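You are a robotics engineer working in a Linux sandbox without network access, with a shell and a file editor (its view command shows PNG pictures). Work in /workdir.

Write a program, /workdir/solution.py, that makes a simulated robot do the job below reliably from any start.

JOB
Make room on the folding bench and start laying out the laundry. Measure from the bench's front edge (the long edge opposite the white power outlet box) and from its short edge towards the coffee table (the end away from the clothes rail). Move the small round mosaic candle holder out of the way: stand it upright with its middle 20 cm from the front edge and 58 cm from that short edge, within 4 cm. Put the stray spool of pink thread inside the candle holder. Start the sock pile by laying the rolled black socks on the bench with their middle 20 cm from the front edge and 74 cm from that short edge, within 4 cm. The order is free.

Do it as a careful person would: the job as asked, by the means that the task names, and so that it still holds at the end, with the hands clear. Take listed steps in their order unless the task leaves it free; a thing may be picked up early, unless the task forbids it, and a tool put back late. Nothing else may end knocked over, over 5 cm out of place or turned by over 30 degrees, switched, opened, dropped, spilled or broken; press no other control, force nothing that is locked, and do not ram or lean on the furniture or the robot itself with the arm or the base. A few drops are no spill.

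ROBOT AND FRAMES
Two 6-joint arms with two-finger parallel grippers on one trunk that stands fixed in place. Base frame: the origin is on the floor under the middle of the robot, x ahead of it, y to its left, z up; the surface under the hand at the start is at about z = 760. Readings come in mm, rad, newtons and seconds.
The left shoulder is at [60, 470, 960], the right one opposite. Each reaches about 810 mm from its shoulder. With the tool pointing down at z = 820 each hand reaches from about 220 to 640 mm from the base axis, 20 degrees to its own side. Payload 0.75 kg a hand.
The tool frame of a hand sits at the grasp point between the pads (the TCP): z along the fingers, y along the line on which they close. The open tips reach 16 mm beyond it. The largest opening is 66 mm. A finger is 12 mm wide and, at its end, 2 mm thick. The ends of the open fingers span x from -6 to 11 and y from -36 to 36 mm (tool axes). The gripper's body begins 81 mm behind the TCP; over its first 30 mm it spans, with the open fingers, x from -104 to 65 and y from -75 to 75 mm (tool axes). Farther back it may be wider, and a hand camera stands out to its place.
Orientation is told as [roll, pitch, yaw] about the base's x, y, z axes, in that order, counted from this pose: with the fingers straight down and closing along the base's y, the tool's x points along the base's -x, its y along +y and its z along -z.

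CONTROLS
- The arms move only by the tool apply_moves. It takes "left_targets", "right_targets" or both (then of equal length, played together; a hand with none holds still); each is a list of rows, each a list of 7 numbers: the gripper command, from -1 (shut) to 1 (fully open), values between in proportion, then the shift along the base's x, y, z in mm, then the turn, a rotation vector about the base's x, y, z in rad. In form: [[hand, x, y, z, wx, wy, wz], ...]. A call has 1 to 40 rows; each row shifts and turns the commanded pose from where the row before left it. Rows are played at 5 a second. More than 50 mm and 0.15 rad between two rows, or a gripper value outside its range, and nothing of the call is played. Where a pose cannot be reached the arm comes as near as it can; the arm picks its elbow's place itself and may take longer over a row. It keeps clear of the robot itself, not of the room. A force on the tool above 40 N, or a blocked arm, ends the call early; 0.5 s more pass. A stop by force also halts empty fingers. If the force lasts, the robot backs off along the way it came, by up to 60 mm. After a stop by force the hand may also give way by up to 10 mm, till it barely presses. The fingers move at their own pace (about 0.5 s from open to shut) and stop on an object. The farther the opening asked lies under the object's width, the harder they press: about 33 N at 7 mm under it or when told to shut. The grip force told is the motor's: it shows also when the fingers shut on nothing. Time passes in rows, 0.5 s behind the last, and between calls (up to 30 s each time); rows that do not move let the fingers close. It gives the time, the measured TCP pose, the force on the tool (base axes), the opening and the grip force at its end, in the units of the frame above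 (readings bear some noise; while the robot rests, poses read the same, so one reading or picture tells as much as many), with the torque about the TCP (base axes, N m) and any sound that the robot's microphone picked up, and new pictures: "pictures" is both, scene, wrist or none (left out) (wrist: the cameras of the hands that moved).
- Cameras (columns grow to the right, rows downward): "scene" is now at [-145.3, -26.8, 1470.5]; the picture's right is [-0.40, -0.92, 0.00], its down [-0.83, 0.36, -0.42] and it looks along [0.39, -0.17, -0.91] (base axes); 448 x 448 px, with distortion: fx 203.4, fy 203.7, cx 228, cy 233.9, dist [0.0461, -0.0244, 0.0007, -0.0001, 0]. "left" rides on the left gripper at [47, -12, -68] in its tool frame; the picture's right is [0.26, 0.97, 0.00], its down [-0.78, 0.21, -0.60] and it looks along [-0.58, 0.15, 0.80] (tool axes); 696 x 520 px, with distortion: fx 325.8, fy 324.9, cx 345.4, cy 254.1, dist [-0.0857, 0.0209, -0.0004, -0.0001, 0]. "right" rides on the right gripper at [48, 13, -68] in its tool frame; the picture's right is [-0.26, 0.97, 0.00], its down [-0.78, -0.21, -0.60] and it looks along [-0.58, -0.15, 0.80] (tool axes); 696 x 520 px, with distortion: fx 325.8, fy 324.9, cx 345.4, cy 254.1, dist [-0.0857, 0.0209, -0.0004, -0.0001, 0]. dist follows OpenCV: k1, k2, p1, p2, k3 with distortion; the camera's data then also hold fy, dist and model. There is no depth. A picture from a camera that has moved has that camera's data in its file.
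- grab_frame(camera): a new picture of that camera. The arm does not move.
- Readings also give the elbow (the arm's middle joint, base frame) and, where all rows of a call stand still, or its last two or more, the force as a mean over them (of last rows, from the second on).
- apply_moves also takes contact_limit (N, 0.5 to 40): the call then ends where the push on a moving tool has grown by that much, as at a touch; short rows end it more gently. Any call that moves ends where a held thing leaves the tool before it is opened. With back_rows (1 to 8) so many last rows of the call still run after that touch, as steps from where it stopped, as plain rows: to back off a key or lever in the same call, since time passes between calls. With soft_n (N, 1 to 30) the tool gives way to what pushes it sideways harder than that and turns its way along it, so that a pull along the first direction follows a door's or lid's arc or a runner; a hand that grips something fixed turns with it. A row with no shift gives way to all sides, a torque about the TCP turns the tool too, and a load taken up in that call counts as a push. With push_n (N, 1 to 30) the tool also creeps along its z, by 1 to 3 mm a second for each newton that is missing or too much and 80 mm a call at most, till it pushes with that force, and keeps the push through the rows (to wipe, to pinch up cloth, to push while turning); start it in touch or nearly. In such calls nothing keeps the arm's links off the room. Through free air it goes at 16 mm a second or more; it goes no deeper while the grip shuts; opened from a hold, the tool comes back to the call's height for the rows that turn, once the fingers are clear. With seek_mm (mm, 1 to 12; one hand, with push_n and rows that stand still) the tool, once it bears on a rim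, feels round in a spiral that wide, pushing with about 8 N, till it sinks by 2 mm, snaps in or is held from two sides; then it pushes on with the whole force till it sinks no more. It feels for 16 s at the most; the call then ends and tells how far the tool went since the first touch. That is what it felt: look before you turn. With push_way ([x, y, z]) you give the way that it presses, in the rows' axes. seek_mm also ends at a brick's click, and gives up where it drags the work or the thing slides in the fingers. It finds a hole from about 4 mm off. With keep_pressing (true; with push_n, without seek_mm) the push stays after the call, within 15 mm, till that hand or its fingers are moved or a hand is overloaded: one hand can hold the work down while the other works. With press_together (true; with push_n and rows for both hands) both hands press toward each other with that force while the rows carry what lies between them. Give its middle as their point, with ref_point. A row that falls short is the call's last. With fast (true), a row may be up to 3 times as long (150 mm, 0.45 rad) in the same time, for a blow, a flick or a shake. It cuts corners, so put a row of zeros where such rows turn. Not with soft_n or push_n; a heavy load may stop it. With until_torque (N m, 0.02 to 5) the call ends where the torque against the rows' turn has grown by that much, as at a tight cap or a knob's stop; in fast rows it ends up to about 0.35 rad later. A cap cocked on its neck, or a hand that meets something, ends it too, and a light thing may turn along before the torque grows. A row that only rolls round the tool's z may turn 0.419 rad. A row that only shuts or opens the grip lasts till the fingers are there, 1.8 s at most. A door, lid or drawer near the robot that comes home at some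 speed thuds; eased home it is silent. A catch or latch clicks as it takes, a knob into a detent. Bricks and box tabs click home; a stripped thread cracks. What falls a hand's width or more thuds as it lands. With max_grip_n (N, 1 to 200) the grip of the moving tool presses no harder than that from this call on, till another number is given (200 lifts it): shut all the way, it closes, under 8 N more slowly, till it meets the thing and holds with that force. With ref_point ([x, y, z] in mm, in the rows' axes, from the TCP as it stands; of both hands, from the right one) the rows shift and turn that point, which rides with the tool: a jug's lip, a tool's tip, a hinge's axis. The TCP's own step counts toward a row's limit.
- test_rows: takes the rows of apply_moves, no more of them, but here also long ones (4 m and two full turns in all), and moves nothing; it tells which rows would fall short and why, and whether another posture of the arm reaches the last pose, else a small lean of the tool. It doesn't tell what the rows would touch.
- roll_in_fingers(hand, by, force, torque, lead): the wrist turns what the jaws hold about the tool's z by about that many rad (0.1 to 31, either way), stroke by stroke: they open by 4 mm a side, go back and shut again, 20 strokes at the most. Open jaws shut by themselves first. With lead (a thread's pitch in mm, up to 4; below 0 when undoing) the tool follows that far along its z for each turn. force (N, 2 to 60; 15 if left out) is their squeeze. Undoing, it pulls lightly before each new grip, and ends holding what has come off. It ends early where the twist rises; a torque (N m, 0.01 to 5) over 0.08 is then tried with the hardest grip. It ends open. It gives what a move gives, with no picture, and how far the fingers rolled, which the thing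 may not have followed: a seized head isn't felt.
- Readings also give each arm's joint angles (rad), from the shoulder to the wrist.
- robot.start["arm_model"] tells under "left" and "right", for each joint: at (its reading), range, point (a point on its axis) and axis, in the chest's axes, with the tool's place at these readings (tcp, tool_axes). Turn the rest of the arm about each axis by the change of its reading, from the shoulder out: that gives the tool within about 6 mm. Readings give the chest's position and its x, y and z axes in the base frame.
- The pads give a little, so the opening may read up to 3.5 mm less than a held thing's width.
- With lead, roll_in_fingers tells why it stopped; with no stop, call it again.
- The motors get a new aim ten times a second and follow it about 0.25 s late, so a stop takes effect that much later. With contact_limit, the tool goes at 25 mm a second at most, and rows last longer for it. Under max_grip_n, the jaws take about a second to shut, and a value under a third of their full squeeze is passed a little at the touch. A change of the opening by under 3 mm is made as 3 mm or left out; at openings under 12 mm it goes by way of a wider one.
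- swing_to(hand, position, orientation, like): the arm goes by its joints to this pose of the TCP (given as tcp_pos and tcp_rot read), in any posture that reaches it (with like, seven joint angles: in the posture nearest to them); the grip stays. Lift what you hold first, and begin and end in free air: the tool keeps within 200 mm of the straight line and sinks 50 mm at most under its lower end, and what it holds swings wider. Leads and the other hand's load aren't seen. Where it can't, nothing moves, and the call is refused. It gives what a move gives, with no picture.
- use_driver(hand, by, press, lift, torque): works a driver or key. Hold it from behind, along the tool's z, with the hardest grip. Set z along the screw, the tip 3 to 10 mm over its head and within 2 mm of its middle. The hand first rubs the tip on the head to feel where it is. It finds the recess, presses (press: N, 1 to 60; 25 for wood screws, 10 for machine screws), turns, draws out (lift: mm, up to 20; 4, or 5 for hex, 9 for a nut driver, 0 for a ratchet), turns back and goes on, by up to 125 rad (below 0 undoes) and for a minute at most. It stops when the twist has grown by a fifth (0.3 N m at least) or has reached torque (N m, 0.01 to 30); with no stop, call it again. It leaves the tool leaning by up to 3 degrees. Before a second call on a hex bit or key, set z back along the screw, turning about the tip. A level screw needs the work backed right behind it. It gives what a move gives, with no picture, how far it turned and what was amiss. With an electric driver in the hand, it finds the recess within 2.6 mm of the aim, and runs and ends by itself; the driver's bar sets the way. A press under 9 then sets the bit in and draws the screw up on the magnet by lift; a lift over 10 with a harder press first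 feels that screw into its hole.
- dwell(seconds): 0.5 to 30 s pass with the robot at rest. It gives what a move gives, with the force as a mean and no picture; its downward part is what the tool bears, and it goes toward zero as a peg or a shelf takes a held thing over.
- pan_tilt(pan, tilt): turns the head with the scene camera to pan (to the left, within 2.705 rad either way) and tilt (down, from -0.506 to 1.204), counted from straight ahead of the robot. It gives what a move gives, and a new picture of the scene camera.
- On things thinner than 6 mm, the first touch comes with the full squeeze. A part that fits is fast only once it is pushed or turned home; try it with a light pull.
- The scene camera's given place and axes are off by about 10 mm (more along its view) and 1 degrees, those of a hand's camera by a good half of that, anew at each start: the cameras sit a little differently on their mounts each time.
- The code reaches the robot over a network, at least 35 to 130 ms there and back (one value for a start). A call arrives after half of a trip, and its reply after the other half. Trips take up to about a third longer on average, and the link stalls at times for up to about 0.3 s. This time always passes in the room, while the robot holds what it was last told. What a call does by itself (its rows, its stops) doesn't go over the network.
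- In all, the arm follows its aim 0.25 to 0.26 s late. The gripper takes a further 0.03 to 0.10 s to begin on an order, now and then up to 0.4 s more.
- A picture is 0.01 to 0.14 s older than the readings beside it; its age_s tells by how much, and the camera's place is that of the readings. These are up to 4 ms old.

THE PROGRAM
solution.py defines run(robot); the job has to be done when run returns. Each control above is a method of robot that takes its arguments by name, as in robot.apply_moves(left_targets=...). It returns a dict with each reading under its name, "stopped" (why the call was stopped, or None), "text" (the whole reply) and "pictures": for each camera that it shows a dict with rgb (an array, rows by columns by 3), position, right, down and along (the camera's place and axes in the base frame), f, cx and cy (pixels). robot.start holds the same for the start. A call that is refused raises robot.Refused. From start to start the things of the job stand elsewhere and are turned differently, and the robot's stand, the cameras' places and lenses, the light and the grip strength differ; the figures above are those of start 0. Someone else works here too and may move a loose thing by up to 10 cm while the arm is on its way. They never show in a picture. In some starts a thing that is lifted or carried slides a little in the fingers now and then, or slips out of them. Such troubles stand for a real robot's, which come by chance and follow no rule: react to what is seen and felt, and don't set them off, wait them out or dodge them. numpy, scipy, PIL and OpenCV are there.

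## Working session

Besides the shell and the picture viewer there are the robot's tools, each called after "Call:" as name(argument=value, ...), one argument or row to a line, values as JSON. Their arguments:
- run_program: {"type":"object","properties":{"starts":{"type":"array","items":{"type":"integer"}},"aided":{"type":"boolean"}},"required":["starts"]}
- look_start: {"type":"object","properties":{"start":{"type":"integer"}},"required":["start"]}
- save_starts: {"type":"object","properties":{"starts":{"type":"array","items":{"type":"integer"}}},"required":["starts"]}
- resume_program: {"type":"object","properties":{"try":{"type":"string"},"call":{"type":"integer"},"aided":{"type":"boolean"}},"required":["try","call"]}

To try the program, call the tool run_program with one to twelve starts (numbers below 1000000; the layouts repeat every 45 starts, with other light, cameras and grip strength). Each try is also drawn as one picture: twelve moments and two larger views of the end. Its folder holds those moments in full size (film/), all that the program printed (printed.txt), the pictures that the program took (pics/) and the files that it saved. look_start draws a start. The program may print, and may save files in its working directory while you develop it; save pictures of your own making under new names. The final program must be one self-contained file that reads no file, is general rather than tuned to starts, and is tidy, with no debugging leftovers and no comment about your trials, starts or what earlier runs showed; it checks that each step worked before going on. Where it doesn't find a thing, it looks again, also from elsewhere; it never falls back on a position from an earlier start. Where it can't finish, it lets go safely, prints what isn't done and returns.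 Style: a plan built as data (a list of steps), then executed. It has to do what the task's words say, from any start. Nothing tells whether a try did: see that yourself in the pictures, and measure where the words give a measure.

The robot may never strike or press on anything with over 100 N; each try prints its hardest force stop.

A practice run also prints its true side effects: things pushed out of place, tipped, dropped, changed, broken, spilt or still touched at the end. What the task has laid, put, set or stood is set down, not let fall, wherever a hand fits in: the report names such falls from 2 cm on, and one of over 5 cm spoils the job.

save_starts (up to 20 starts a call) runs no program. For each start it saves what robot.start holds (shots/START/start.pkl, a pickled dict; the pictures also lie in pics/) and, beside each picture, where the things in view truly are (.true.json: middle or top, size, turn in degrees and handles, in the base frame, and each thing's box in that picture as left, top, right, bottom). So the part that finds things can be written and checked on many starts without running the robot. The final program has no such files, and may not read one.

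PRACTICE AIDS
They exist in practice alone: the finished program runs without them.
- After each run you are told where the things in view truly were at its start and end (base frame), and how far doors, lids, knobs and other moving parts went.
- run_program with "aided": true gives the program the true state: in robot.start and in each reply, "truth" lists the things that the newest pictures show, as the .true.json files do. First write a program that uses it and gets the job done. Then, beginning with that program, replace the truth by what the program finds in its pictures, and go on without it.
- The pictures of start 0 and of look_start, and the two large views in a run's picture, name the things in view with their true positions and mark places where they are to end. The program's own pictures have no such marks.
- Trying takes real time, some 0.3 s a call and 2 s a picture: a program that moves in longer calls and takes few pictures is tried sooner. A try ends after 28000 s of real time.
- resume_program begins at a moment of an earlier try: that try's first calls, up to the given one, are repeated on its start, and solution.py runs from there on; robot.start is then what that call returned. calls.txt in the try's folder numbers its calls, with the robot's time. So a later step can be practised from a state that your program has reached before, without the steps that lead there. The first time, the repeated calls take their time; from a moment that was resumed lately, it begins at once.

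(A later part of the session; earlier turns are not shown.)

Call:
run_program(
  starts=[123,124,135,136,137,138,139,140,141,142,143,144],
)

```text
start 123: the program ran to its end; ended at 127 s after 90 calls; force stops 0; side effects: none; picture: runs/027_start123/film.png
truly, at the start (base frame, mm): mosaic candle holder middle [496.0, 13.0, 794.0], turned -1.0 degrees; front of the bench top [283.0, -212.0, 760.0], turned -135.0 degrees; thread spool middle [581.0, -87.0, 781.0], turned -100.0 degrees; rolled socks middle [269.0, -166.0, 781.0]; washcloth middle [407.0, -461.0, 766.0], its own corners [[417.0, -295.0, 763.0], [242.0, -533.0, 763.0], [276.0, -499.0, 769.0], [509.0, -327.0, 763.0]], 59% lying open
truly, at the end (base frame, mm): mosaic candle holder middle [278.0, -317.0, 794.0], turned 41.0 degrees; front of the bench top [283.0, -212.0, 760.0], turned -135.0 degrees; thread spool middle [278.0, -315.0, 786.0], turned -42.0 degrees; rolled socks middle [395.0, -205.0, 781.0]; washcloth middle [407.0, -461.0, 766.0], its own corners [[417.0, -295.0, 763.0], [242.0, -533.0, 763.0], [276.0, -499.0, 769.0], [509.0, -327.0, 763.0]], 59% lying open
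All done.

start 124: the program ran to its end; ended at 127 s after 93 calls; force stops 0; side effects: none; picture: runs/027_start124/film.png
truly, at the start (base frame, mm): mosaic candle holder middle [551.0, 22.0, 794.0], turned -103.0 degrees; front of the bench top [354.0, -212.0, 760.0], turned -135.0 degrees; thread spool middle [588.0, -194.0, 781.0], turned 174.0 degrees; rolled socks middle [340.0, -166.0, 781.0]
truly, at the end (base frame, mm): mosaic candle holder middle [346.0, -317.0, 794.0], turned -49.0 degrees; front of the bench top [354.0, -212.0, 760.0], turned -135.0 degrees; thread spool middle [348.0, -316.0, 786.0], turned -157.0 degrees; rolled socks middle [459.0, -205.0, 781.0]; washcloth middle [478.0, -461.0, 766.0], its own corners [[487.0, -295.0, 763.0], [313.0, -533.0, 763.0], [346.0, -499.0, 769.0], [580.0, -328.0, 763.0]], 59% lying open
All done.

start 135: the program ran to its end; ended at 170 s after 120 calls; force stops 0; side effects: none; picture: runs/027_start135/film.png
truly, at the start (base frame, mm): mosaic candle holder middle [562.0, 15.0, 794.0], turned -37.0 degrees; front of the bench top [318.0, -177.0, 760.0], turned -135.0 degrees; thread spool middle [486.0, -204.0, 781.0], turned -32.0 degrees; rolled socks middle [304.0, -130.0, 781.0]; washcloth middle [443.0, -426.0, 766.0], its own corners [[452.0, -259.0, 763.0], [277.0, -497.0, 763.0], [311.0, -464.0, 769.0], [544.0, -292.0, 763.0]], 59% lying open
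truly, at the end (base frame, mm): mosaic candle holder middle [308.0, -281.0, 794.0], turned -94.0 degrees; front of the bench top [318.0, -177.0, 760.0], turned -135.0 degrees; thread spool middle [308.0, -281.0, 780.0], turned -107.0 degrees; rolled socks middle [423.0, -174.0, 781.0]; washcloth middle [443.0, -426.0, 766.0], its own corners [[452.0, -259.0, 763.0], [277.0, -497.0, 763.0], [311.0, -464.0, 769.0], [544.0, -292.0, 763.0]], 59% lying open
All done.

start 136: the program ran to its end; ended at 124 s after 92 calls; force stops 0; side effects: none; picture: runs/027_start136/film.png
truly, at the start (base frame, mm): mosaic candle holder middle [426.0, 16.0, 794.0], turned 120.0 degrees; front of the bench top [354.0, -141.0, 760.0], turned -135.0 degrees; thread spool middle [524.0, -146.0, 781.0], turned -103.0 degrees; rolled socks middle [340.0, -95.0, 781.0]; washcloth middle [478.0, -391.0, 766.0], its own corners [[487.0, -224.0, 763.0], [313.0, -462.0, 763.0], [346.0, -429.0, 769.0], [580.0, -257.0, 763.0]], 59% lying open
truly, at the end (base frame, mm): mosaic candle holder middle [352.0, -248.0, 794.0], turned 63.0 degrees; front of the bench top [354.0, -141.0, 760.0], turned -135.0 degrees; thread spool middle [349.0, -244.0, 786.0], turned -100.0 degrees; rolled socks middle [462.0, -133.0, 781.0]; washcloth middle [478.0, -391.0, 766.0], its own corners [[487.0, -224.0, 763.0], [313.0, -462.0, 763.0], [346.0, -429.0, 769.0], [580.0, -257.0, 763.0]], 59% lying open
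All done.

start 137: the program ran to its end; ended at 130 s after 91 calls; force stops 0; side effects: none; picture: runs/027_start137/film.png
truly, at the start (base frame, mm): mosaic candle holder middle [295.0, -71.0, 794.0], turned 104.0 degrees; front of the bench top [283.0, -212.0, 760.0], turned -135.0 degrees; thread spool middle [460.0, -236.0, 781.0], turned 63.0 degrees; rolled socks middle [269.0, -166.0, 781.0]; washcloth middle [407.0, -461.0, 766.0], its own corners [[416.0, -295.0, 763.0], [242.0, -533.0, 763.0], [276.0, -499.0, 769.0], [509.0, -328.0, 763.0]], 59% lying open
truly, at the end (base frame, mm): mosaic candle holder middle [289.0, -312.0, 794.0], turned 100.0 degrees; front of the bench top [283.0, -212.0, 760.0], turned -135.0 degrees; thread spool middle [289.0, -314.0, 786.0], turned 62.0 degrees; rolled socks middle [404.0, -198.0, 781.0]; washcloth middle [407.0, -461.0, 766.0], its own corners [[416.0, -295.0, 763.0], [242.0, -533.0, 763.0], [276.0, -499.0, 769.0], [509.0, -328.0, 763.0]], 59% lying open
All done.

start 138: the program ran to its end; ended at 138 s after 97 calls; force stops 0; side effects: none; picture: runs/027_start138/film.png
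truly, at the start (base frame, mm): mosaic candle holder middle [418.0, -168.0, 794.0], turned 132.0 degrees; front of the bench top [247.0, -247.0, 760.0], turned -135.0 degrees; thread spool middle [517.0, -152.0, 781.0], turned 20.0 degrees; rolled socks middle [234.0, -201.0, 781.0]; washcloth middle [372.0, -497.0, 766.0], its own corners [[381.0, -330.0, 763.0], [207.0, -568.0, 763.0], [240.0, -535.0, 769.0], [474.0, -363.0, 763.0]], 59% lying open
truly, at the end (base frame, mm): mosaic candle holder middle [245.0, -358.0, 794.0], turned 87.0 degrees; front of the bench top [247.0, -247.0, 760.0], turned -135.0 degrees; thread spool middle [253.0, -365.0, 789.0], turned 18.0 degrees; rolled socks middle [353.0, -243.0, 781.0]; washcloth middle [372.0, -497.0, 766.0], its own corners [[381.0, -330.0, 763.0], [207.0, -568.0, 763.0], [240.0, -535.0, 769.0], [474.0, -363.0, 763.0]], 59% lying open
While trying to stand the candle holder in its place: the candle holder is no longer where it was
All done.

start 139: the program ran to its end; ended at 132 s after 92 calls; force stops 0; side effects: none; picture: runs/027_start139/film.png
truly, at the start (base frame, mm): mosaic candle holder middle [436.0, 2.0, 794.0], turned 16.0 degrees; front of the bench top [247.0, -247.0, 760.0], turned -135.0 degrees; thread spool middle [536.0, -158.0, 781.0], turned 84.0 degrees; rolled socks middle [234.0, -201.0, 781.0]; washcloth middle [372.0, -497.0, 766.0], its own corners [[381.0, -330.0, 763.0], [207.0, -568.0, 763.0], [240.0, -535.0, 769.0], [474.0, -363.0, 763.0]], 59% lying open
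truly, at the end (base frame, mm): mosaic candle holder middle [246.0, -352.0, 794.0], turned 40.0 degrees; front of the bench top [247.0, -247.0, 760.0], turned -135.0 degrees; thread spool middle [248.0, -351.0, 786.0], turned 123.0 degrees; rolled socks middle [358.0, -236.0, 781.0]; washcloth middle [372.0, -497.0, 766.0], its own corners [[381.0, -330.0, 763.0], [207.0, -568.0, 763.0], [240.0, -535.0, 769.0], [474.0, -363.0, 763.0]], 59% lying open
All done.

start 140: the program ran to its end; ended at 128 s after 94 calls; force stops 0; side effects: none; picture: runs/027_start140/film.png
truly, at the start (base frame, mm): mosaic candle holder middle [419.0, -172.0, 794.0], turned 106.0 degrees; front of the bench top [318.0, -177.0, 760.0], turned -135.0 degrees; thread spool middle [522.0, -205.0, 781.0], turned -133.0 degrees; rolled socks middle [304.0, -130.0, 781.0]; washcloth middle [443.0, -426.0, 766.0], its own corners [[452.0, -259.0, 763.0], [277.0, -497.0, 763.0], [311.0, -464.0, 769.0], [544.0, -292.0, 763.0]], 59% lying open
truly, at the end (base frame, mm): mosaic candle holder middle [314.0, -284.0, 794.0], turned 116.0 degrees; front of the bench top [318.0, -177.0, 760.0], turned -135.0 degrees; thread spool middle [315.0, -284.0, 786.0], turned -134.0 degrees; rolled socks middle [430.0, -168.0, 781.0]; washcloth middle [443.0, -426.0, 766.0], its own corners [[452.0, -259.0, 763.0], [277.0, -497.0, 763.0], [311.0, -464.0, 769.0], [544.0, -292.0, 763.0]], 59% lying open
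All done.

start 141: the program ran to its end; ended at 128 s after 92 calls; force stops 0; side effects: none; picture: runs/027_start141/film.png
truly, at the start (base frame, mm): mosaic candle holder middle [433.0, -123.0, 794.0], turned 70.0 degrees; front of the bench top [318.0, -177.0, 760.0], turned -135.0 degrees; thread spool middle [552.0, -165.0, 781.0], turned -106.0 degrees; rolled socks middle [304.0, -130.0, 781.0]; washcloth middle [443.0, -426.0, 766.0], its own corners [[452.0, -259.0, 763.0], [277.0, -497.0, 763.0], [311.0, -464.0, 769.0], [544.0, -292.0, 763.0]], 59% lying open
truly, at the end (base frame, mm): mosaic candle holder middle [307.0, -284.0, 794.0], turned 52.0 degrees; front of the bench top [318.0, -177.0, 760.0], turned -135.0 degrees; thread spool middle [309.0, -283.0, 786.0], turned -134.0 degrees; rolled socks middle [419.0, -175.0, 781.0]; washcloth middle [443.0, -426.0, 766.0], its own corners [[452.0, -259.0, 763.0], [277.0, -497.0, 763.0], [311.0, -464.0, 769.0], [544.0, -292.0, 763.0]], 59% lying open
All done.

start 142: the program ran to its end; ended at 137 s after 94 calls; force stops 0; side effects: none; picture: runs/027_start142/film.png
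truly, at the start (base frame, mm): mosaic candle holder middle [515.0, -86.0, 794.0], turned 8.0 degrees; front of the bench top [389.0, -177.0, 760.0], turned -135.0 degrees; thread spool middle [636.0, -149.0, 781.0], turned 20.0 degrees; rolled socks middle [375.0, -130.0, 781.0]; washcloth middle [513.0, -426.0, 766.0], its own corners [[523.0, -259.0, 763.0], [348.0, -497.0, 763.0], [382.0, -464.0, 769.0], [615.0, -292.0, 763.0]], 59% lying open
truly, at the end (base frame, mm): mosaic candle holder middle [390.0, -277.0, 794.0], turned -57.0 degrees; front of the bench top [389.0, -177.0, 760.0], turned -135.0 degrees; thread spool middle [390.0, -278.0, 786.0], turned 63.0 degrees; rolled socks middle [500.0, -166.0, 781.0]; washcloth middle [513.0, -426.0, 766.0], its own corners [[523.0, -259.0, 763.0], [348.0, -497.0, 763.0], [382.0, -464.0, 769.0], [615.0, -292.0, 763.0]], 59% lying open
While trying to stand the candle holder in its place: the candle holder is no longer where it was
All done.

start 143: the program ran to its end; ended at 131 s after 93 calls; force stops 0; side effects: none; picture: runs/027_start143/film.png
truly, at the start (base frame, mm): mosaic candle holder middle [542.0, -11.0, 794.0], turned 99.0 degrees; front of the bench top [318.0, -177.0, 760.0], turned -135.0 degrees; thread spool middle [508.0, -192.0, 781.0], turned 136.0 degrees; rolled socks middle [304.0, -130.0, 781.0]; washcloth middle [443.0, -426.0, 766.0], its own corners [[452.0, -259.0, 763.0], [277.0, -497.0, 763.0], [311.0, -464.0, 769.0], [544.0, -292.0, 763.0]], 59% lying open
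truly, at the end (base frame, mm): mosaic candle holder middle [323.0, -273.0, 794.0], turned -176.0 degrees; front of the bench top [318.0, -177.0, 760.0], turned -135.0 degrees; thread spool middle [324.0, -273.0, 786.0], turned 135.0 degrees; rolled socks middle [442.0, -155.0, 781.0]; washcloth middle [443.0, -426.0, 766.0], its own corners [[452.0, -259.0, 763.0], [277.0, -497.0, 763.0], [311.0, -464.0, 769.0], [544.0, -292.0, 763.0]], 59% lying open
All done.

start 144: the program ran to its end; ended at 136 s after 96 calls; force stops 0; side effects: none; picture: runs/027_start144/film.png
truly, at the start (base frame, mm): mosaic candle holder middle [366.0, -117.0, 794.0], turned 162.0 degrees; front of the bench top [283.0, -212.0, 760.0], turned -135.0 degrees; thread spool middle [611.0, -99.0, 781.0], turned -101.0 degrees; rolled socks middle [269.0, -166.0, 781.0]; washcloth middle [407.0, -461.0, 766.0], its own corners [[416.0, -295.0, 763.0], [242.0, -533.0, 763.0], [276.0, -499.0, 769.0], [509.0, -328.0, 763.0]], 59% lying open
truly, at the end (base frame, mm): mosaic candle holder middle [279.0, -317.0, 794.0], turned 157.0 degrees; front of the bench top [283.0, -212.0, 760.0], turned -135.0 degrees; thread spool middle [274.0, -319.0, 786.0], turned -155.0 degrees; rolled socks middle [395.0, -202.0, 781.0]; washcloth middle [407.0, -461.0, 766.0], its own corners [[416.0, -295.0, 763.0], [242.0, -533.0, 763.0], [276.0, -499.0, 769.0], [509.0, -328.0, 763.0]], 59% lying open
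While trying to stand the candle holder in its place: the candle holder is no longer where it was
All done.
```

View /workdir/runs/027_start135/film.png

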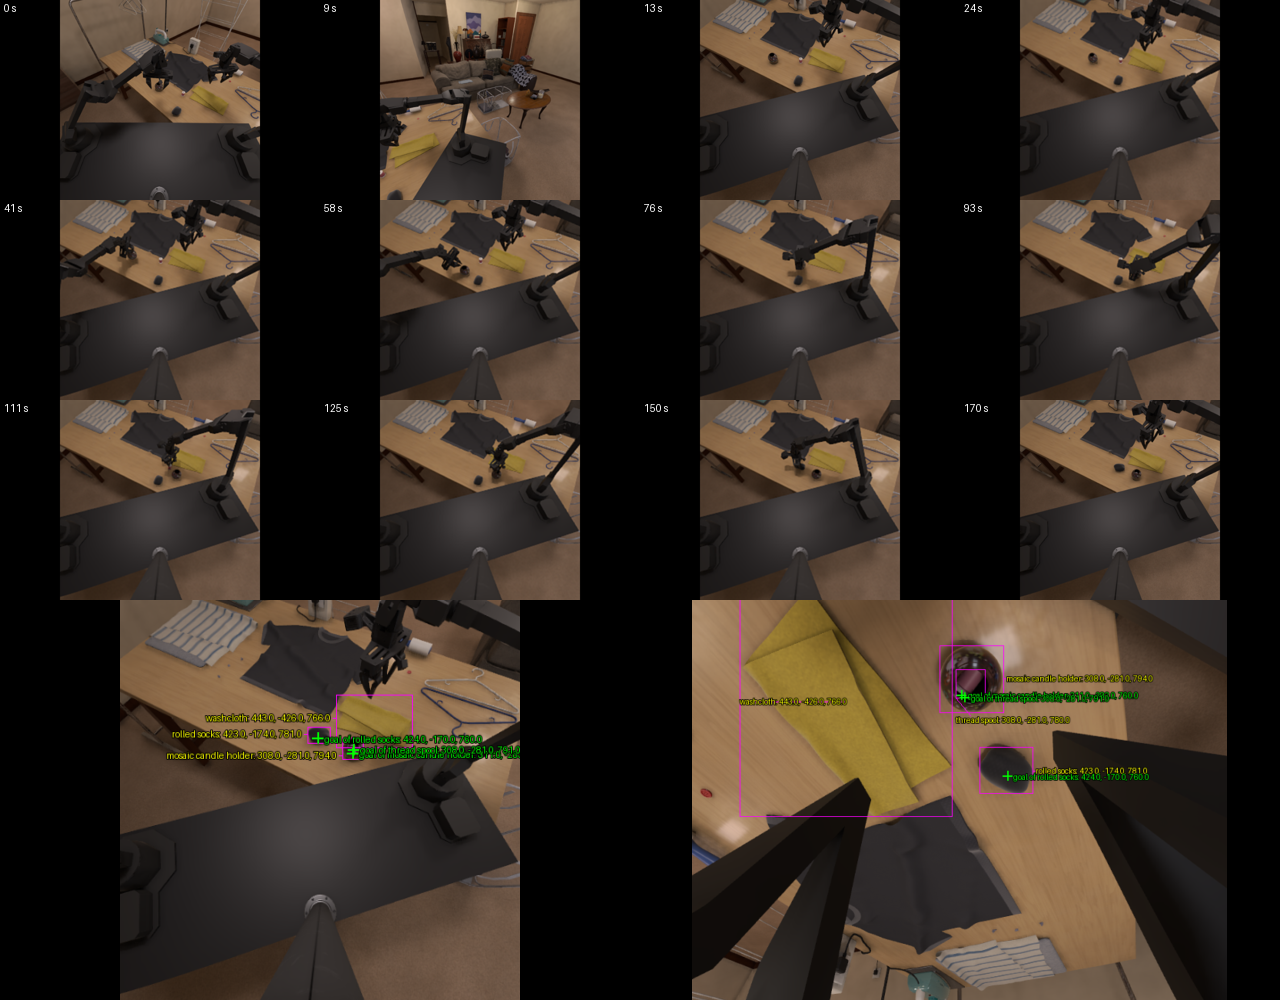

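```bash
cd /workdir && cat runs/027_start135/printed.txt && cut -c1-170 runs/027_start135/calls.txt | sed -n 1,130p
```

```text
All done.
1 2.0 s apply_moves
2 5.2 s apply_moves
3 7.2 s pan_tilt
4 8.8 s pan_tilt
5 10.2 s pan_tilt
6 11.9 s pan_tilt
7 13.4 s pan_tilt
8 16.3 s apply_moves
9 16.4 s grab_frame
10 18.5 s apply_moves
11 18.6 s grab_frame
12 20.6 s apply_moves
13 20.7 s grab_frame
14 24.2 s apply_moves
15 27.2 s apply_moves
16 27.3 s grab_frame
17 29.7 s apply_moves
18 29.8 s grab_frame
19 34.1 s apply_moves
20 34.2 s grab_frame
21 35.6 s apply_moves
22 35.7 s grab_frame
23 37.7 s apply_moves
24 39.5 s apply_moves
25 41.0 s apply_moves
26 42.6 s apply_moves
27 44.2 s apply_moves
28 45.5 s apply_moves
29 46.5 s apply_moves
30 47.5 s apply_moves
31 48.6 s apply_moves
32 49.6 s apply_moves
33 50.6 s apply_moves
34 51.6 s apply_moves
35 52.6 s apply_moves
36 54.1 s apply_moves
37 56.1 s apply_moves
38 58.0 s apply_moves
39 61.5 s apply_moves
40 64.0 s apply_moves
41 64.1 s grab_frame
42 66.9 s apply_moves
43 67.0 s grab_frame
44 68.5 s apply_moves
45 68.6 s grab_frame
46 70.5 s apply_moves
47 72.4 s apply_moves
48 73.8 s apply_moves
49 75.8 s apply_moves
50 78.1 s apply_moves
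51 79.3 s apply_moves
52 80.3 s apply_moves
53 81.4 s apply_moves
54 82.4 s apply_moves
55 83.4 s apply_moves
56 84.4 s apply_moves
57 85.5 s apply_moves
58 86.5 s apply_moves
59 87.5 s apply_moves
60 89.0 s apply_moves
61 91.0 s apply_moves
62 92.8 s apply_moves
63 95.0 s apply_moves
64 95.1 s grab_frame
65 96.7 s apply_moves
66 96.8 s grab_frame
67 99.2 s apply_moves
68 99.3 s grab_frame
69 101.2 s apply_moves
70 101.3 s grab_frame
71 102.9 s apply_moves
72 103.0 s grab_frame
73 104.9 s apply_moves
74 106.7 s apply_moves
75 108.2 s apply_moves
76 109.6 s apply_moves
77 111.0 s apply_moves
78 112.6 s apply_moves
79 114.4 s apply_moves
80 114.5 s grab_frame
81 116.5 s apply_moves
82 117.7 s apply_moves
83 118.9 s apply_moves
84 120.1 s apply_moves
85 121.3 s apply_moves
86 122.6 s apply_moves
87 123.6 s apply_moves
88 125.0 s apply_moves
89 126.2 s apply_moves
90 127.8 s apply_moves
91 128.9 s apply_moves
92 129.0 s grab_frame
93 131.1 s apply_moves
94 131.2 s grab_frame
95 135.4 s apply_moves
96 135.5 s grab_frame
97 137.1 s apply_moves
98 137.2 s grab_frame
99 139.7 s apply_moves
100 142.8 s apply_moves
101 144.2 s apply_moves
102 146.2 s apply_moves
103 148.2 s apply_moves
104 149.4 s apply_moves
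105 150.5 s apply_moves
106 151.5 s apply_moves
107 152.5 s apply_moves
108 153.5 s apply_moves
109 154.9 s apply_moves
110 157.0 s apply_moves
111 159.4 s apply_moves
112 161.4 s apply_moves
113 161.5 s grab_frame
114 163.4 s apply_moves
115 163.5 s grab_frame
116 165.2 s apply_moves
117 165.3 s grab_frame
118 167.7 s apply_moves
119 167.8 s grab_frame
120 170.4 s apply_moves
```

```bash
cd /workdir && sed -n 200,700p solution.py
```

```text
        trials = (np.linalg.pinv(terms[picks % len(edges)]) @ squares[picks % len(edges), None])[..., 0]
        fits = np.abs(trials @ terms.T - squares) / (2 * radius) < 0.02 * radius + 0.5 * pixel
        good = fits[fits.sum(1).argmax()]
        x, y, rest = np.linalg.lstsq(terms[good], squares[good], rcond=None)[0]
        centre, radius, share = centre + [x, y, 0], np.sqrt(max(rest + x * x + y * y, 1)), good.sum() / len(points)
    return centre, radius, share


# ---- Recognising the three things ----

HOLDER, SPOOL, SOCKS = "candle holder", "thread spool", "rolled socks"
SOCKS_SIZE = np.array([85.0, 61.0, 46.0])
RADIUS = {HOLDER: 39.0, SPOOL: 14.1, SOCKS: SOCKS_SIZE[0] / 2}
HEIGHT = {HOLDER: 68.0, SPOOL: 41.0, SOCKS: SOCKS_SIZE[2]}  # the spool's is to the middle of its top flange
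BALL_RADIUS, MOUTH_OFFSET, MOUTH_RADIUS = 37.5, 32.0, 18.7  # the holder is a hollow ball, cut open on top
THREAD_RADIUS, THREAD_LENGTH = 11.2, 26.5
SIGHT_RANGE = 420.0


def wood_light(view):
    """How bright the lit wood is in a view, in its green channel."""
    return np.percentile(view.rgb[::8, ::8, 1], 85)


def is_mouth(view, centre, radius):
    """The holder's mouth is black within, and ringed by speckled glass."""
    inside, seen_inside = view.sample(ring_points(centre, radius * np.linspace(0.5, 0.9, 6)))
    around, seen_around = view.sample(ring_points(centre, radius * np.linspace(1.15, 1.6, 6)))
    if min(seen_inside.mean(), seen_around.mean()) < 0.4:
        return False
    black = np.percentile(inside[seen_inside].mean(-1), 20)
    dull, usual, bright = np.percentile(around[seen_around].mean(-1), [15, 35, 85])
    return black < 0.22 * dull and usual > 14 and bright > 1.3 * dull


def is_pink(rgb):
    red, green, blue = np.moveaxis(rgb, -1, 0) + 4
    return (red > 1.55 * green) & (blue > 0.74 * green) & (red > 35)


def is_flange(view, centre, radius):
    """The spool's end is an even pale disc over pink thread; where no thread can show, a hole must vouch for it."""
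    disc, seen = view.sample(ring_points(centre, radius * np.linspace(0.45, 0.75, 5)))
    if seen.mean() < 0.6:
        return False
    red, green, blue = np.median(disc[seen], 0)
    dull, bright = np.percentile(disc[seen][:, 1], [20, 80])
    if green < max(0.45 * wood_light(view), 0.72 * red) or blue < 0.6 * red or bright > 1.55 * dull:
        return False
    sight = unit(view.position - centre)
    flank = centre + 0.85 * radius * unit(sight * [1, 1, 0]) - np.outer(np.linspace(14, 36, 12), UP)
    thread, seen = view.sample(flank[None])
    hole = view.sample(ring_points(centre, radius * np.array([0.0, 0.1]), 8))[0][..., 1].min() < 0.65 * dull
    return np.sum(is_pink(thread) & seen) > 3 or hole and (sight[2] > 0.95 or not seen.all())


RINGS = {HOLDER: (darkness, is_mouth, MOUTH_RADIUS), SPOOL: (paleness, is_flange, RADIUS[SPOOL])}


def find_top(view, name, near, half, bench):
    """The centre of an upright holder's or spool's round top, how large it seems and whether it shows well."""
    shade, confirm, radius = RINGS[name]
    best, most = None, 0.42
    for guess in ring_candidates(view, shade, np.r_[near[:2], BENCH_Z + HEIGHT[name]], half, radius):
        distance = np.linalg.norm(guess - view.position)
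        if distance > SIGHT_RANGE or not bench.holds(guess):
            continue
        centre, size, share = fit_ring(view, shade, guess, radius)
        plausible = (share > 0.62 or distance < 150) and 0.8 < size / radius < 1.25
        if plausible and share > most and confirm(view, centre, size):
            unhidden = view.sample(ring_points(centre, [1.1 * size]))[1].all()
            best, most = (centre, size / radius, share > (0.6 if unhidden else 0.7)), share
    return best


def shows_spool(view, mouth):
    """Whether the holder's mouth shows the hole in the spool's top, its broad plain foot or its pink thread."""
    points = grid(mouth, 24, 0.5)
    rgb = ndimage.gaussian_filter(view.sample(points)[0], (2, 2, 0))
    shade, ring = rgb[..., 1] + 15, np.abs(np.hypot(*np.mgrid[-12:13, -12:13]) - 11) < 1
    holes = ndimage.percentile_filter(shade, 25, footprint=ring) > 1.28 * shade
    inside = rgb[apart(points, mouth) < 17]
    pale = inside[:, 1] > 0.25 * wood_light(view)
    return holes[apart(points, mouth) < 14].any() or pale.mean() > 0.4 or is_pink(2 * inside).mean() > 0.12


def woodiness(view, rgb):
    """Above zero on wood, lit or shaded, and below zero on black and grey things."""
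    wood = np.percentile(view.rgb[::8, ::8, 0] - view.rgb[::8, ::8, 2], 85)
    return rgb[..., 0] - rgb[..., 2] - np.minimum(0.31 * wood, 0.06 * wood + 0.56 * rgb[..., 2])


def speckle(view, centre):
    """How unevenly bright a patch is: cloth has about 0.01 and mosaic over 0.06."""
    rgb, clear = view.sample(grid(centre, 14, 1))
    shade = np.log(np.where(clear, rgb.mean(-1), np.median(rgb)) + 10)
    return np.std(ndimage.gaussian_filter(shade, 1.5) - ndimage.gaussian_filter(shade, 4))


def socks_gaps(pose, lines):
    """How far each line of sight, given as a row of points, passes from socks at x, y and heading."""
    local = (lines - [pose[0], pose[1], BENCH_Z + SOCKS_SIZE[2] / 2]) @ turn(UP * pose[2])
    return 30 * (np.linalg.norm(2 * local / SOCKS_SIZE, 2.5, axis=-1).min(1) - 1)


def outline(view, centre, bench):
    """The points at which the dark around a centre first gives way to the bench's wood."""
    points = ring_points(centre, np.arange(10, 75, 0.5), 60)
    rgb, clear = view.sample(points)
    clear &= bench.holds(view.drop(points, BENCH_Z))
    wood = ndimage.gaussian_filter1d(woodiness(view, rgb), 2, mode="nearest") > 0
    first = range(len(points)), (wood | ~clear).argmax(1)
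    return points[first][wood[first] & clear[first]]


def find_socks(view, near, half, bench):
    """The middle and the long axis of an evenly dark lump with the outline of the rolled socks."""
    points = grid(np.r_[near[:2], BENCH_Z + SOCKS_SIZE[2] / 2], half + 50, 2.5)
    rgb, clear = view.sample(points)
    dark = (ndimage.gaussian_filter(woodiness(view, rgb), 1) < 0) & clear & bench.holds(points, -20)
    depth = ndimage.gaussian_filter(2.5 * ndimage.distance_transform_edt(dark), 1.5)
    best, most = None, 30
    for guess in points[(depth == ndimage.maximum_filter(depth, 5)) & (depth > 18) & (depth < 42)]:
        edges = outline(view, guess, bench)
        if len(edges) <= most or speckle(view, guess) > 0.05 or np.linalg.norm(guess - view.position) > SIGHT_RANGE:
            continue
        lines = np.stack([view.drop(edges, BENCH_Z + height) for height in np.linspace(0, SOCKS_SIZE[2], 31)], 1)
        fit = min((least_squares(socks_gaps, np.r_[guess[:2], heading], args=(lines,), loss="cauchy", f_scale=2,
                                 x_scale=[1, 1, 0.03]) for heading in (0, 1, 2)), key=lambda fit: fit.cost)
        count = np.sum(np.abs(fit.fun) < 2.5)
        if count > max(most, 0.78 * len(edges)):
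            best, most = (np.r_[fit.x[:2], guess[2]], level(fit.x[2])), count
    return best


# ---- Measuring the bench ----

class Bench:
    """The bench's top, counted from the corner of its front edge and its coffee table end.

    The robot works at the front edge, and seen from there the coffee table end is the right one.
    """

    SIZE = np.array([1830.0, 950.0])

    def __init__(self, x, y, heading, length=SIZE[0], depth=SIZE[1]):
        self.corner = np.array([x, y, BENCH_Z])
        self.ways = np.array([level(heading), level(heading - np.pi / 2)])
        self.size = np.array([length, depth])

    def point(self, from_end, from_front):
        return self.corner + np.stack([from_end, from_front], -1) @ self.ways

    def measure(self, points):
        return (points - self.corner) @ self.ways.T

    def holds(self, points, margin=0.0):
        measures = self.measure(points)
        return ((measures > margin) & (measures < self.size - margin)).all(-1)

    def edges(self):
        """The ends and the outward normal of the front, back, near short and far short edge."""
        (along, across), (length, depth) = self.ways, self.ways * self.size[:, None]
        a, b, c, d = self.corner, self.corner + length, self.corner + depth, self.corner + length + depth
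        return [(a, b, -across), (c, d, across), (a, c, -along), (b, d, along)]


def rough_bench(views):
    """The corner and heading of the bench-sized rectangle that best covers and outlines the yellow wood."""
    cell = 12.0
    length, depth = (Bench.SIZE / cell).round().astype(int)
    steps = np.arange(-2400, 2400, cell)
    samples = [view.sample(grid(UP * BENCH_Z, 2400, cell)[:-1, :-1]) for view in views]
    count = sum(clear.astype(float) for _, clear in samples)
    wood = sum((rgb[..., 1] - rgb[..., 2]) * clear for rgb, clear in samples) / np.where(count, count, np.nan)
    lit = 0.7 * np.nanpercentile(wood, 97)
    best = (-np.inf,)
    for heading in np.radians(np.arange(0, 180, 1.0)):
        points = Bench(0, 0, heading).point(*np.meshgrid(steps, steps[steps > 0]))
        plan = cv2.remap(wood, ((points[..., :2] + 2400) / cell).astype(np.float32), None, cv2.INTER_LINEAR,
                         borderValue=np.nan)
        rise = [np.nan_to_num(np.clip(np.roll(plan, -2, axis) - np.roll(plan, 2, axis), -10, 10)) for axis in (0, 1)]
        long, short = np.cumsum(rise[0], 1), np.cumsum(rise[1], 0)
        long, short = long[:, length:] - long[:, :-length], short[depth:] - short[:-depth]
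        area = cv2.boxFilter(1.0 * (plan > lit), -1, (length, depth), anchor=(0, 0), normalize=False)
        score = (long[:-depth] - ndimage.minimum_filter1d(long, 11, 0)[depth:] + short[:, :-length]
                 - ndimage.minimum_filter1d(short, 25, 1)[:, length:] + 0.5 * area[:-depth, :-length])
        best = max(best, (score.max(), *points[np.unravel_index(score.argmax(), score.shape)][:2], heading))
    return np.array(best[1:])


def edge_rays(view, start, end, outward, span):
    """Lines of sight, in camera axes, to where the wood ends near an expected edge."""
    points = np.linspace(start, end, 62)[1:-1, None] + outward * np.arange(-span, span, 0.5)[:, None]
    rgb, clear = view.sample(points)
    slope = ndimage.gaussian_filter1d(rgb[..., 1] - 0.6 * rgb[..., 2], 5, order=1, mode="nearest")
    steepest = slope.argmin(1)
    good = clear.all(1) & (slope.min(1) < -0.15) & (rgb[..., 1] - rgb[..., 2] > 6).all(1)
    return unit(points[range(len(points)), steepest][good] - view.position) @ view.axes


def find_bench(pictures):
    """Fits the bench and the head camera's seat on its mount to the edges in several pictures."""
    given = [View(picture) for picture in pictures]
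    spread = np.array([8, 8, 12, 0.012, 0.012, 0.012, 1e3, 1e3, 1, 30, 30])
    expected = np.r_[np.zeros(6), rough_bench(given), Bench.SIZE]

    def seats(guess):
        return [(view.position + view.axes @ guess[:3], view.axes @ turn(guess[3:6])) for view in given]

    def misfit(guess, sights):
        edges = Bench(*guess[6:]).edges()
        gaps = [rays @ axes.T @ unit(np.cross(start - position, end - position)) / 0.002
                for (position, axes), seen in zip(seats(guess), sights) for (start, end, _), rays in zip(edges, seen)]
        return np.concatenate([0.3 * np.arcsinh(gap) for gap in gaps] + [(guess - expected) / spread])

    guess = expected
    for span in (60, 25, 15):
        sights = [[edge_rays(View(picture, *seat), *edge, span) for edge in Bench(*guess[6:]).edges()]
                  for picture, seat in zip(pictures, seats(guess))]
        fit = least_squares(misfit, guess, args=(sights,), x_scale=spread)
        guess = fit.x
    front, _, end, _ = np.sum([[len(rays) for rays in seen] for seen in sights], 0)
    if min(front, end) < 40 or np.mean(np.abs(fit.fun) < 0.4) < 0.85:
        return None
    return Bench(*guess[6:])


# ---- Recognising things that have tipped over ----

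def find_ball(view, near, half, bench):
    """The centre and axis of a holder that may have tipped, found by its dark, many-coloured glass."""
    points = grid(np.r_[near[:2], BENCH_Z + BALL_RADIUS], half, 2)
    rgb, clear = view.sample(points)
    fine, coarse = (ndimage.gaussian_filter(np.diff(np.log(rgb + 15)), (blur, blur, 0)) for blur in (1, 2.2))
    motley = np.minimum(np.linalg.norm(fine - coarse, axis=-1) / 0.03, 1)
    motley *= ndimage.median_filter(rgb[..., 1], 9) < 0.7 * wood_light(view)
    motley *= ndimage.binary_erosion(clear & bench.holds(view.drop(points, BENCH_Z), -15), iterations=2)
    motley *= ~ndimage.binary_dilation(ndimage.binary_erosion(is_pink(rgb), iterations=3), iterations=6)
    disc = np.hypot(*np.mgrid[-19:20, -19:20]) < 19.5
    cover = cv2.filter2D(motley, -1, disc / disc.sum()) * (unit(view.position - points)[..., 2] > 0.6)
    return fit_mouth(view, points.reshape(-1, 3)[cover.argmax()]) if cover.max() > 0.71 else None


def largest_patch(points, mask):
    labels, _ = ndimage.label(ndimage.binary_opening(mask, iterations=3))
    return points[labels == 1 + np.bincount(labels.ravel(), minlength=2)[1:].argmax()]


def fit_hull(view, patch, model, starts, spread):
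    """The pose, near one of the starts, in which a model's points seem to span just what a patch spans."""
    ways = np.array([level(heading) for heading in np.arange(24) * np.pi / 12]).T

    def misfit(pose, start):
        gaps = (view.drop(model(*pose), patch[0, 2]) @ ways).max(0) - (patch @ ways).max(0)
        return np.r_[gaps, (pose - start) / spread]

    if len(patch) == 0:
        return None
    fit = min((least_squares(misfit, start, args=(np.array(start),), loss="soft_l1", x_scale=spread, max_nfev=30)
               for start in starts), key=lambda fit: fit.cost)
    return fit.x if np.sqrt(np.mean(fit.fun ** 2)) < 1.3 else None


def fit_mouth(view, ball):
    """Refines a holder's centre and gives its axis by the black oval of its mouth, where that shows."""
    def rim(x, y, tilt, heading):
        spin = turn(tilt * level(heading + np.pi / 2))
        return [x, y, ball[2]] + ring_points(MOUTH_OFFSET * UP, [MOUTH_RADIUS])[:, 0] @ spin.T

    points = grid(ball, 60, 0.7)
    rgb, clear = view.sample(points)
    shade = ndimage.gaussian_filter(rgb.mean(-1), 1.2)
    darkest, usual = np.percentile(shade[clear & (apart(points, ball) < 42)], [1, 50])
    black = clear & (shade < 0.7 * darkest + 0.3 * usual)
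    starts = [(*ball[:2], 1.0, heading) for heading in range(6)]
    pose = fit_hull(view, largest_patch(points, black), rim, starts, [6, 6, 2, 9])
    if pose is None:
        return ball, UNKNOWN
    centre = np.r_[pose[:2], ball[2]]
    return centre, unit(rim(*pose).mean(0) - centre)


def find_thread(view, near, half, bench):
    """The centre and axis of a spool that may lie on its side, found by its pink thread."""
    def ends(x, y, z, heading):
        axis = level(heading)
        side = unit(np.cross(axis, view.position - [x, y, z]))
        angles = np.linspace(-1.5, 1.5, 21)[:, None]
        arc = [x, y, z] + THREAD_RADIUS * (np.sin(angles) * side + np.cos(angles) * np.cross(side, axis))
        return np.vstack([arc - axis * THREAD_LENGTH / 2, arc + axis * THREAD_LENGTH / 2])

    points = grid(np.r_[near[:2], BENCH_Z + RADIUS[SPOOL]], half, 1)
    rgb, clear = view.sample(points)
    pink = largest_patch(points, is_pink(cv2.blur(rgb, (3, 3))) & clear & bench.holds(points))
    if len(pink) < 300:
        return None
    pose = fit_hull(view, pink, ends, [(*pink.mean(0), heading) for heading in range(3)], [9, 9, 6, 9])
    return None if pose is None else (view.drop(pose[:3], pink[0, 2]), level(pose[3]))


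FALLEN = {HOLDER: find_ball, SPOOL: find_thread}


# ---- The arms and their cameras ----

def hand_balls(place, axes):
    """The hand's bulk, as a row of ever larger balls behind each finger and one for each camera bracket."""
    balls = [(0, side, -back, 13 + 0.38 * back) for side in (-35, 35) for back in np.linspace(-TIP, 110, 10)]
    balls = np.array(balls + [(40, 0, -95, 28), (-75, 0, -115, 30)])
    return place + balls[:, :3] @ axes.T, balls[:, 3]


class Arm:
    """One arm, steered by its joint readings and what is known of their offsets."""

    JOINTS = [0, 1, 3, 4, 5, 6]  # the six of the seven readings that move
    REACH, SPAN, HAND_LENGTH = 810.0, 606.0, 200.0  # shoulder to TCP, shoulder to wrist, wrist to TCP
    ELBOW_CRANK = 0.2  # the elbow's reading with the arm stretched
    DECK_EDGE = np.array([175.0, 825.0])  # x and z of the front edge of the deck that the arms stand on
    PARKING = {"right": (300.0, -300.0, 1080.0), "left": (330.0, 450.0, 1060.0)}

    def __init__(self, robot, side):
        self.robot, self.side = robot, side
        model = robot.start["arm_model"][side]
        chest = np.array(robot.start["chest position"])
        self.points = np.array(model["point"])[self.JOINTS] + chest
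        self.axes = unit(np.array(model["axis"])[self.JOINTS])
        self.zero = np.array(model["at"])[self.JOINTS]
        self.limits = np.array(model["range"])[self.JOINTS]
        self.zero_place = np.array(model["tcp"]) + chest
        self.zero_axes = Rotation.from_matrix(np.transpose(model["tool_axes"])).as_matrix()
        self.shoulder = self.points[1]
        self.offsets, self.lead = np.zeros(6), np.zeros(6)
        self.opening = OPEN
        self.read(robot.start)

    def read(self, reply):
        self.joints = np.array(reply[self.side + "_joint angles"])[self.JOINTS]
        self.width = reply[self.side + "_width"]

    def chain(self, joints):
        """The tool's place, its axes and the Jacobian at these joint angles."""
        rotation, shift = np.eye(3), np.zeros(3)
        points, axes = [], []
        for point, axis, angle in zip(self.points, self.axes, joints - self.zero):
            points.append(rotation @ point + shift)
            axes.append(rotation @ axis)
            rotation = rotation @ turn(axis * angle)
            shift = points[-1] - rotation @ point
        place = rotation @ self.zero_place + shift
        jacobian = np.vstack([np.cross(axes, place - np.array(points)).T, np.transpose(axes)])
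        return place, rotation @ self.zero_axes, jacobian

    def pose(self):
        return self.chain(self.joints + self.offsets)[:2]

    def miss(self, place):
        return np.linalg.norm(self.pose()[0] - place)

    def solve(self, place, axes, joints):
        """The joint readings for a pose, nearest to the given ones."""
        weight = np.array([1, 1, 1, 200, 200, 200.0])
        for _ in range(40):
            at, now, jacobian = self.chain(joints + self.offsets)
            miss = np.r_[place - at, turn_between(now, axes)] * weight
            if np.linalg.norm(miss) < 0.1:
                break
            jacobian = jacobian * weight[:, None]
            change = np.linalg.solve(jacobian.T @ jacobian + 30 * np.eye(6), jacobian.T @ miss)
            joints = joints + change * min(1, 0.3 / np.abs(change).max())
        if np.linalg.norm(miss) > 8:
            raise Trouble("a place is out of reach")
        return joints

    def places_in_range(self, spacing):
        """Places at the bench's height, from just in front of the deck out to the arm's full reach."""
        nearest = np.array([self.DECK_EDGE[0] + 85, self.shoulder[1], BENCH_Z])
        places = grid(nearest, 6 * spacing, spacing).reshape(-1, 3)
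        return places[(places[:, 0] >= nearest[0]) & (apart(places, self.shoulder) < self.REACH)]

    def deck_gap(self, place, axes):
        """How far the hand keeps from the deck."""
        centres, radii = hand_balls(place, axes)
        return np.min(np.linalg.norm(np.maximum(centres[..., ::2] - self.DECK_EDGE, 0), axis=-1) - radii)

    def strain(self, place, axes):
        """How awkward a pose is: a stretched elbow makes friction read as force, and a straight wrist spins."""
        way = place - self.HAND_LENGTH * axes[:, 2] - self.shoulder
        if np.linalg.norm(way) > self.SPAN:
            return np.inf
        waist, rise, fold = heading_of(way), np.arcsin(unit(way)[2]), np.arccos(np.linalg.norm(way) / self.SPAN)
        forearm = turn(UP * waist) @ turn([0, fold - rise, 0])
        twist, bend, roll = Rotation.from_matrix(forearm.T @ axes @ tool_axes(0, np.pi / 2).T).as_euler("XYX")
        elbow = 2 * fold + self.ELBOW_CRANK
        joints = np.array([waist, np.pi / 2 - rise - fold - self.ELBOW_CRANK, elbow, twist, bend, roll])
        room = np.minimum(joints - self.limits[:, 0], self.limits[:, 1] - joints).min()
        shortfalls = [(1.3 - elbow) / 0.2, (0.65 - bend) / 0.2, (0.2 - room) / 0.06,
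                      (24 - self.deck_gap(place, axes)) / 5]
        return np.sum(np.maximum(shortfalls, 0) ** 2) + (twist / 1.5) ** 4 + (roll / 2) ** 2

    def give(self, place):
        """The slack that friction takes up in each joint, and the sag; both grow with the reach."""
        reach = apart(place, self.shoulder) / 1000
        slack = np.array([2.2, 7.2 + 26.5 * reach, 6.5, 1.8, 3.0, 2.6]) / 1000
        return slack, np.array([0, 0.1 * reach, 0, 0, 0, 0])

    def move(self, place, axes, opening=None, step=30.0, touching=False):
        """Goes straight to a pose, with each joint's command leading it by its slack."""
        start, start_axes = self.pose()
        shift, twist = place - start, turn_between(start_axes, axes)
        count = int(max(np.linalg.norm(shift) / step, np.linalg.norm(twist) / 0.11)) + 1
        slack, sag = self.give(start)
        was, joints, lead, rows = self.joints, self.joints, np.clip(self.lead, -slack, slack), []
        before = self.chain(joints + self.lead - sag)
        for part in np.arange(1, count + 1) / count:
            aim = self.solve(start + shift * part, turn(twist * part) @ start_axes, joints)
            slack, sag = self.give(start + shift * part)
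            joints, lead = aim, np.where(np.abs(aim - joints) * count > 0.002, np.sign(aim - joints) * slack, lead)
            after = self.chain(joints + lead - sag)
            row = np.r_[after[0] - before[0], turn_between(before[1], after[1])]
            pieces = int(max(np.linalg.norm(row[:3]) / 48, np.linalg.norm(row[3:]) / 0.145)) + 1
            rows += [row / pieces] * pieces
            before = after
        self.play(rows + [np.zeros(6)], opening)
        self.lead = joints + lead - self.joints
        if not touching:
            self.lead = np.where(np.abs(self.joints - was) > 0.004, lead, np.clip(self.lead, -slack, slack))

    def play(self, rows, opening, **options):
        self.opening = self.opening if opening is None else opening
        grip = float(np.clip(2 * self.opening / OPEN - 1, -1, 1))
        for first in range(0, len(rows), 40):
            targets = [[grip, *map(float, row)] for row in rows[first:first + 40]]
            reply = self.robot.apply_moves(**{self.side + "_targets": targets}, **options)
            self.read(reply)
            if reply["stopped"] or "out of reach" in reply["text"]:
                self.lead = np.zeros(6)
                raise Trouble(reply["stopped"] or "the arm fell short of a place")

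    def park(self):
        place = np.array(self.PARKING[self.side])
        self.move(place, tool_axes(heading_of(place - self.shoulder)), OPEN, step=40)

    def is_parked(self):
        return self.miss(self.PARKING[self.side]) < 50

    def unwind(self):
        """Swings back into the first posture if the elbow or the wrist has straightened, where straight moves fail."""
        _, _, elbow, _, bend, _ = self.joints
        if elbow < 0.6 or bend < 0.1:
            position, orientation, like = (self.robot.start[f"{self.side}_{reading}"]
                                           for reading in ("tcp_pos", "tcp_rot", "joint angles"))
            self.read(self.robot.swing_to(hand=self.side, position=position, orientation=orientation, like=like))
            self.lead = np.zeros(6)

    def jaws(self, opening, rows=3, **options):
        self.play([np.zeros(6)] * rows, opening, **options)

    def lower(self, place, axes, heights):
        """Steps down through heights over a place till something bears the hand; gives the height reached."""
        reached, touching = self.pose()[0][2] - place[2], False
        for height in heights:
            if height < reached - 1.5:
                self.move(place + height * UP, axes, step=8, touching=touching)
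                reached = self.pose()[0][2] - place[2]
                if touching and reached - height > 3.5 + np.clip(0.4 * reached, 0, 4):
                    self.move(*self.pose(), touching=True)
                    break
                touching = True
        return reached

    def shift(self, way, step):
        place, axes = self.pose()
        self.move(place + way, axes, step=step)


class Eye:
    """A hand camera. Its sightings of round tops and of the bench's edge also tell how the joints read wrong."""

    SPREAD = np.radians([1.5, 0.6, 0.8, 3.0, 2.0, 2.5])  # how far each joint may read wrong
    SIZE_RANGE = 260.0  # up to here a top's seeming size tells its distance

    def __init__(self, arm, bench):
        self.arm, self.bench = arm, bench
        view = View(arm.robot.start["pictures"][arm.side])
        self.mount = (view.position - arm.zero_place) @ arm.zero_axes, arm.zero_axes.T @ view.axes
        self.marks, self.latest, self.sightings, self.edge_sightings = [], {}, [], []

    def picture(self):
        return self.arm.robot.grab_frame(camera=self.arm.side)["pictures"][self.arm.side]

    def find_mount(self, pictures):
        blend = dict(pictures[0], rgb=np.mean([picture["rgb"] for picture in pictures], 0))
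        mount = locate_camera(View(blend, *self.mount), self.arm.width)
        self.mount = mount or self.mount
        return mount is not None

    def seat(self, joints):
        place, axes, _ = self.arm.chain(joints)
        return place + axes @ self.mount[0], axes @ self.mount[1]
```

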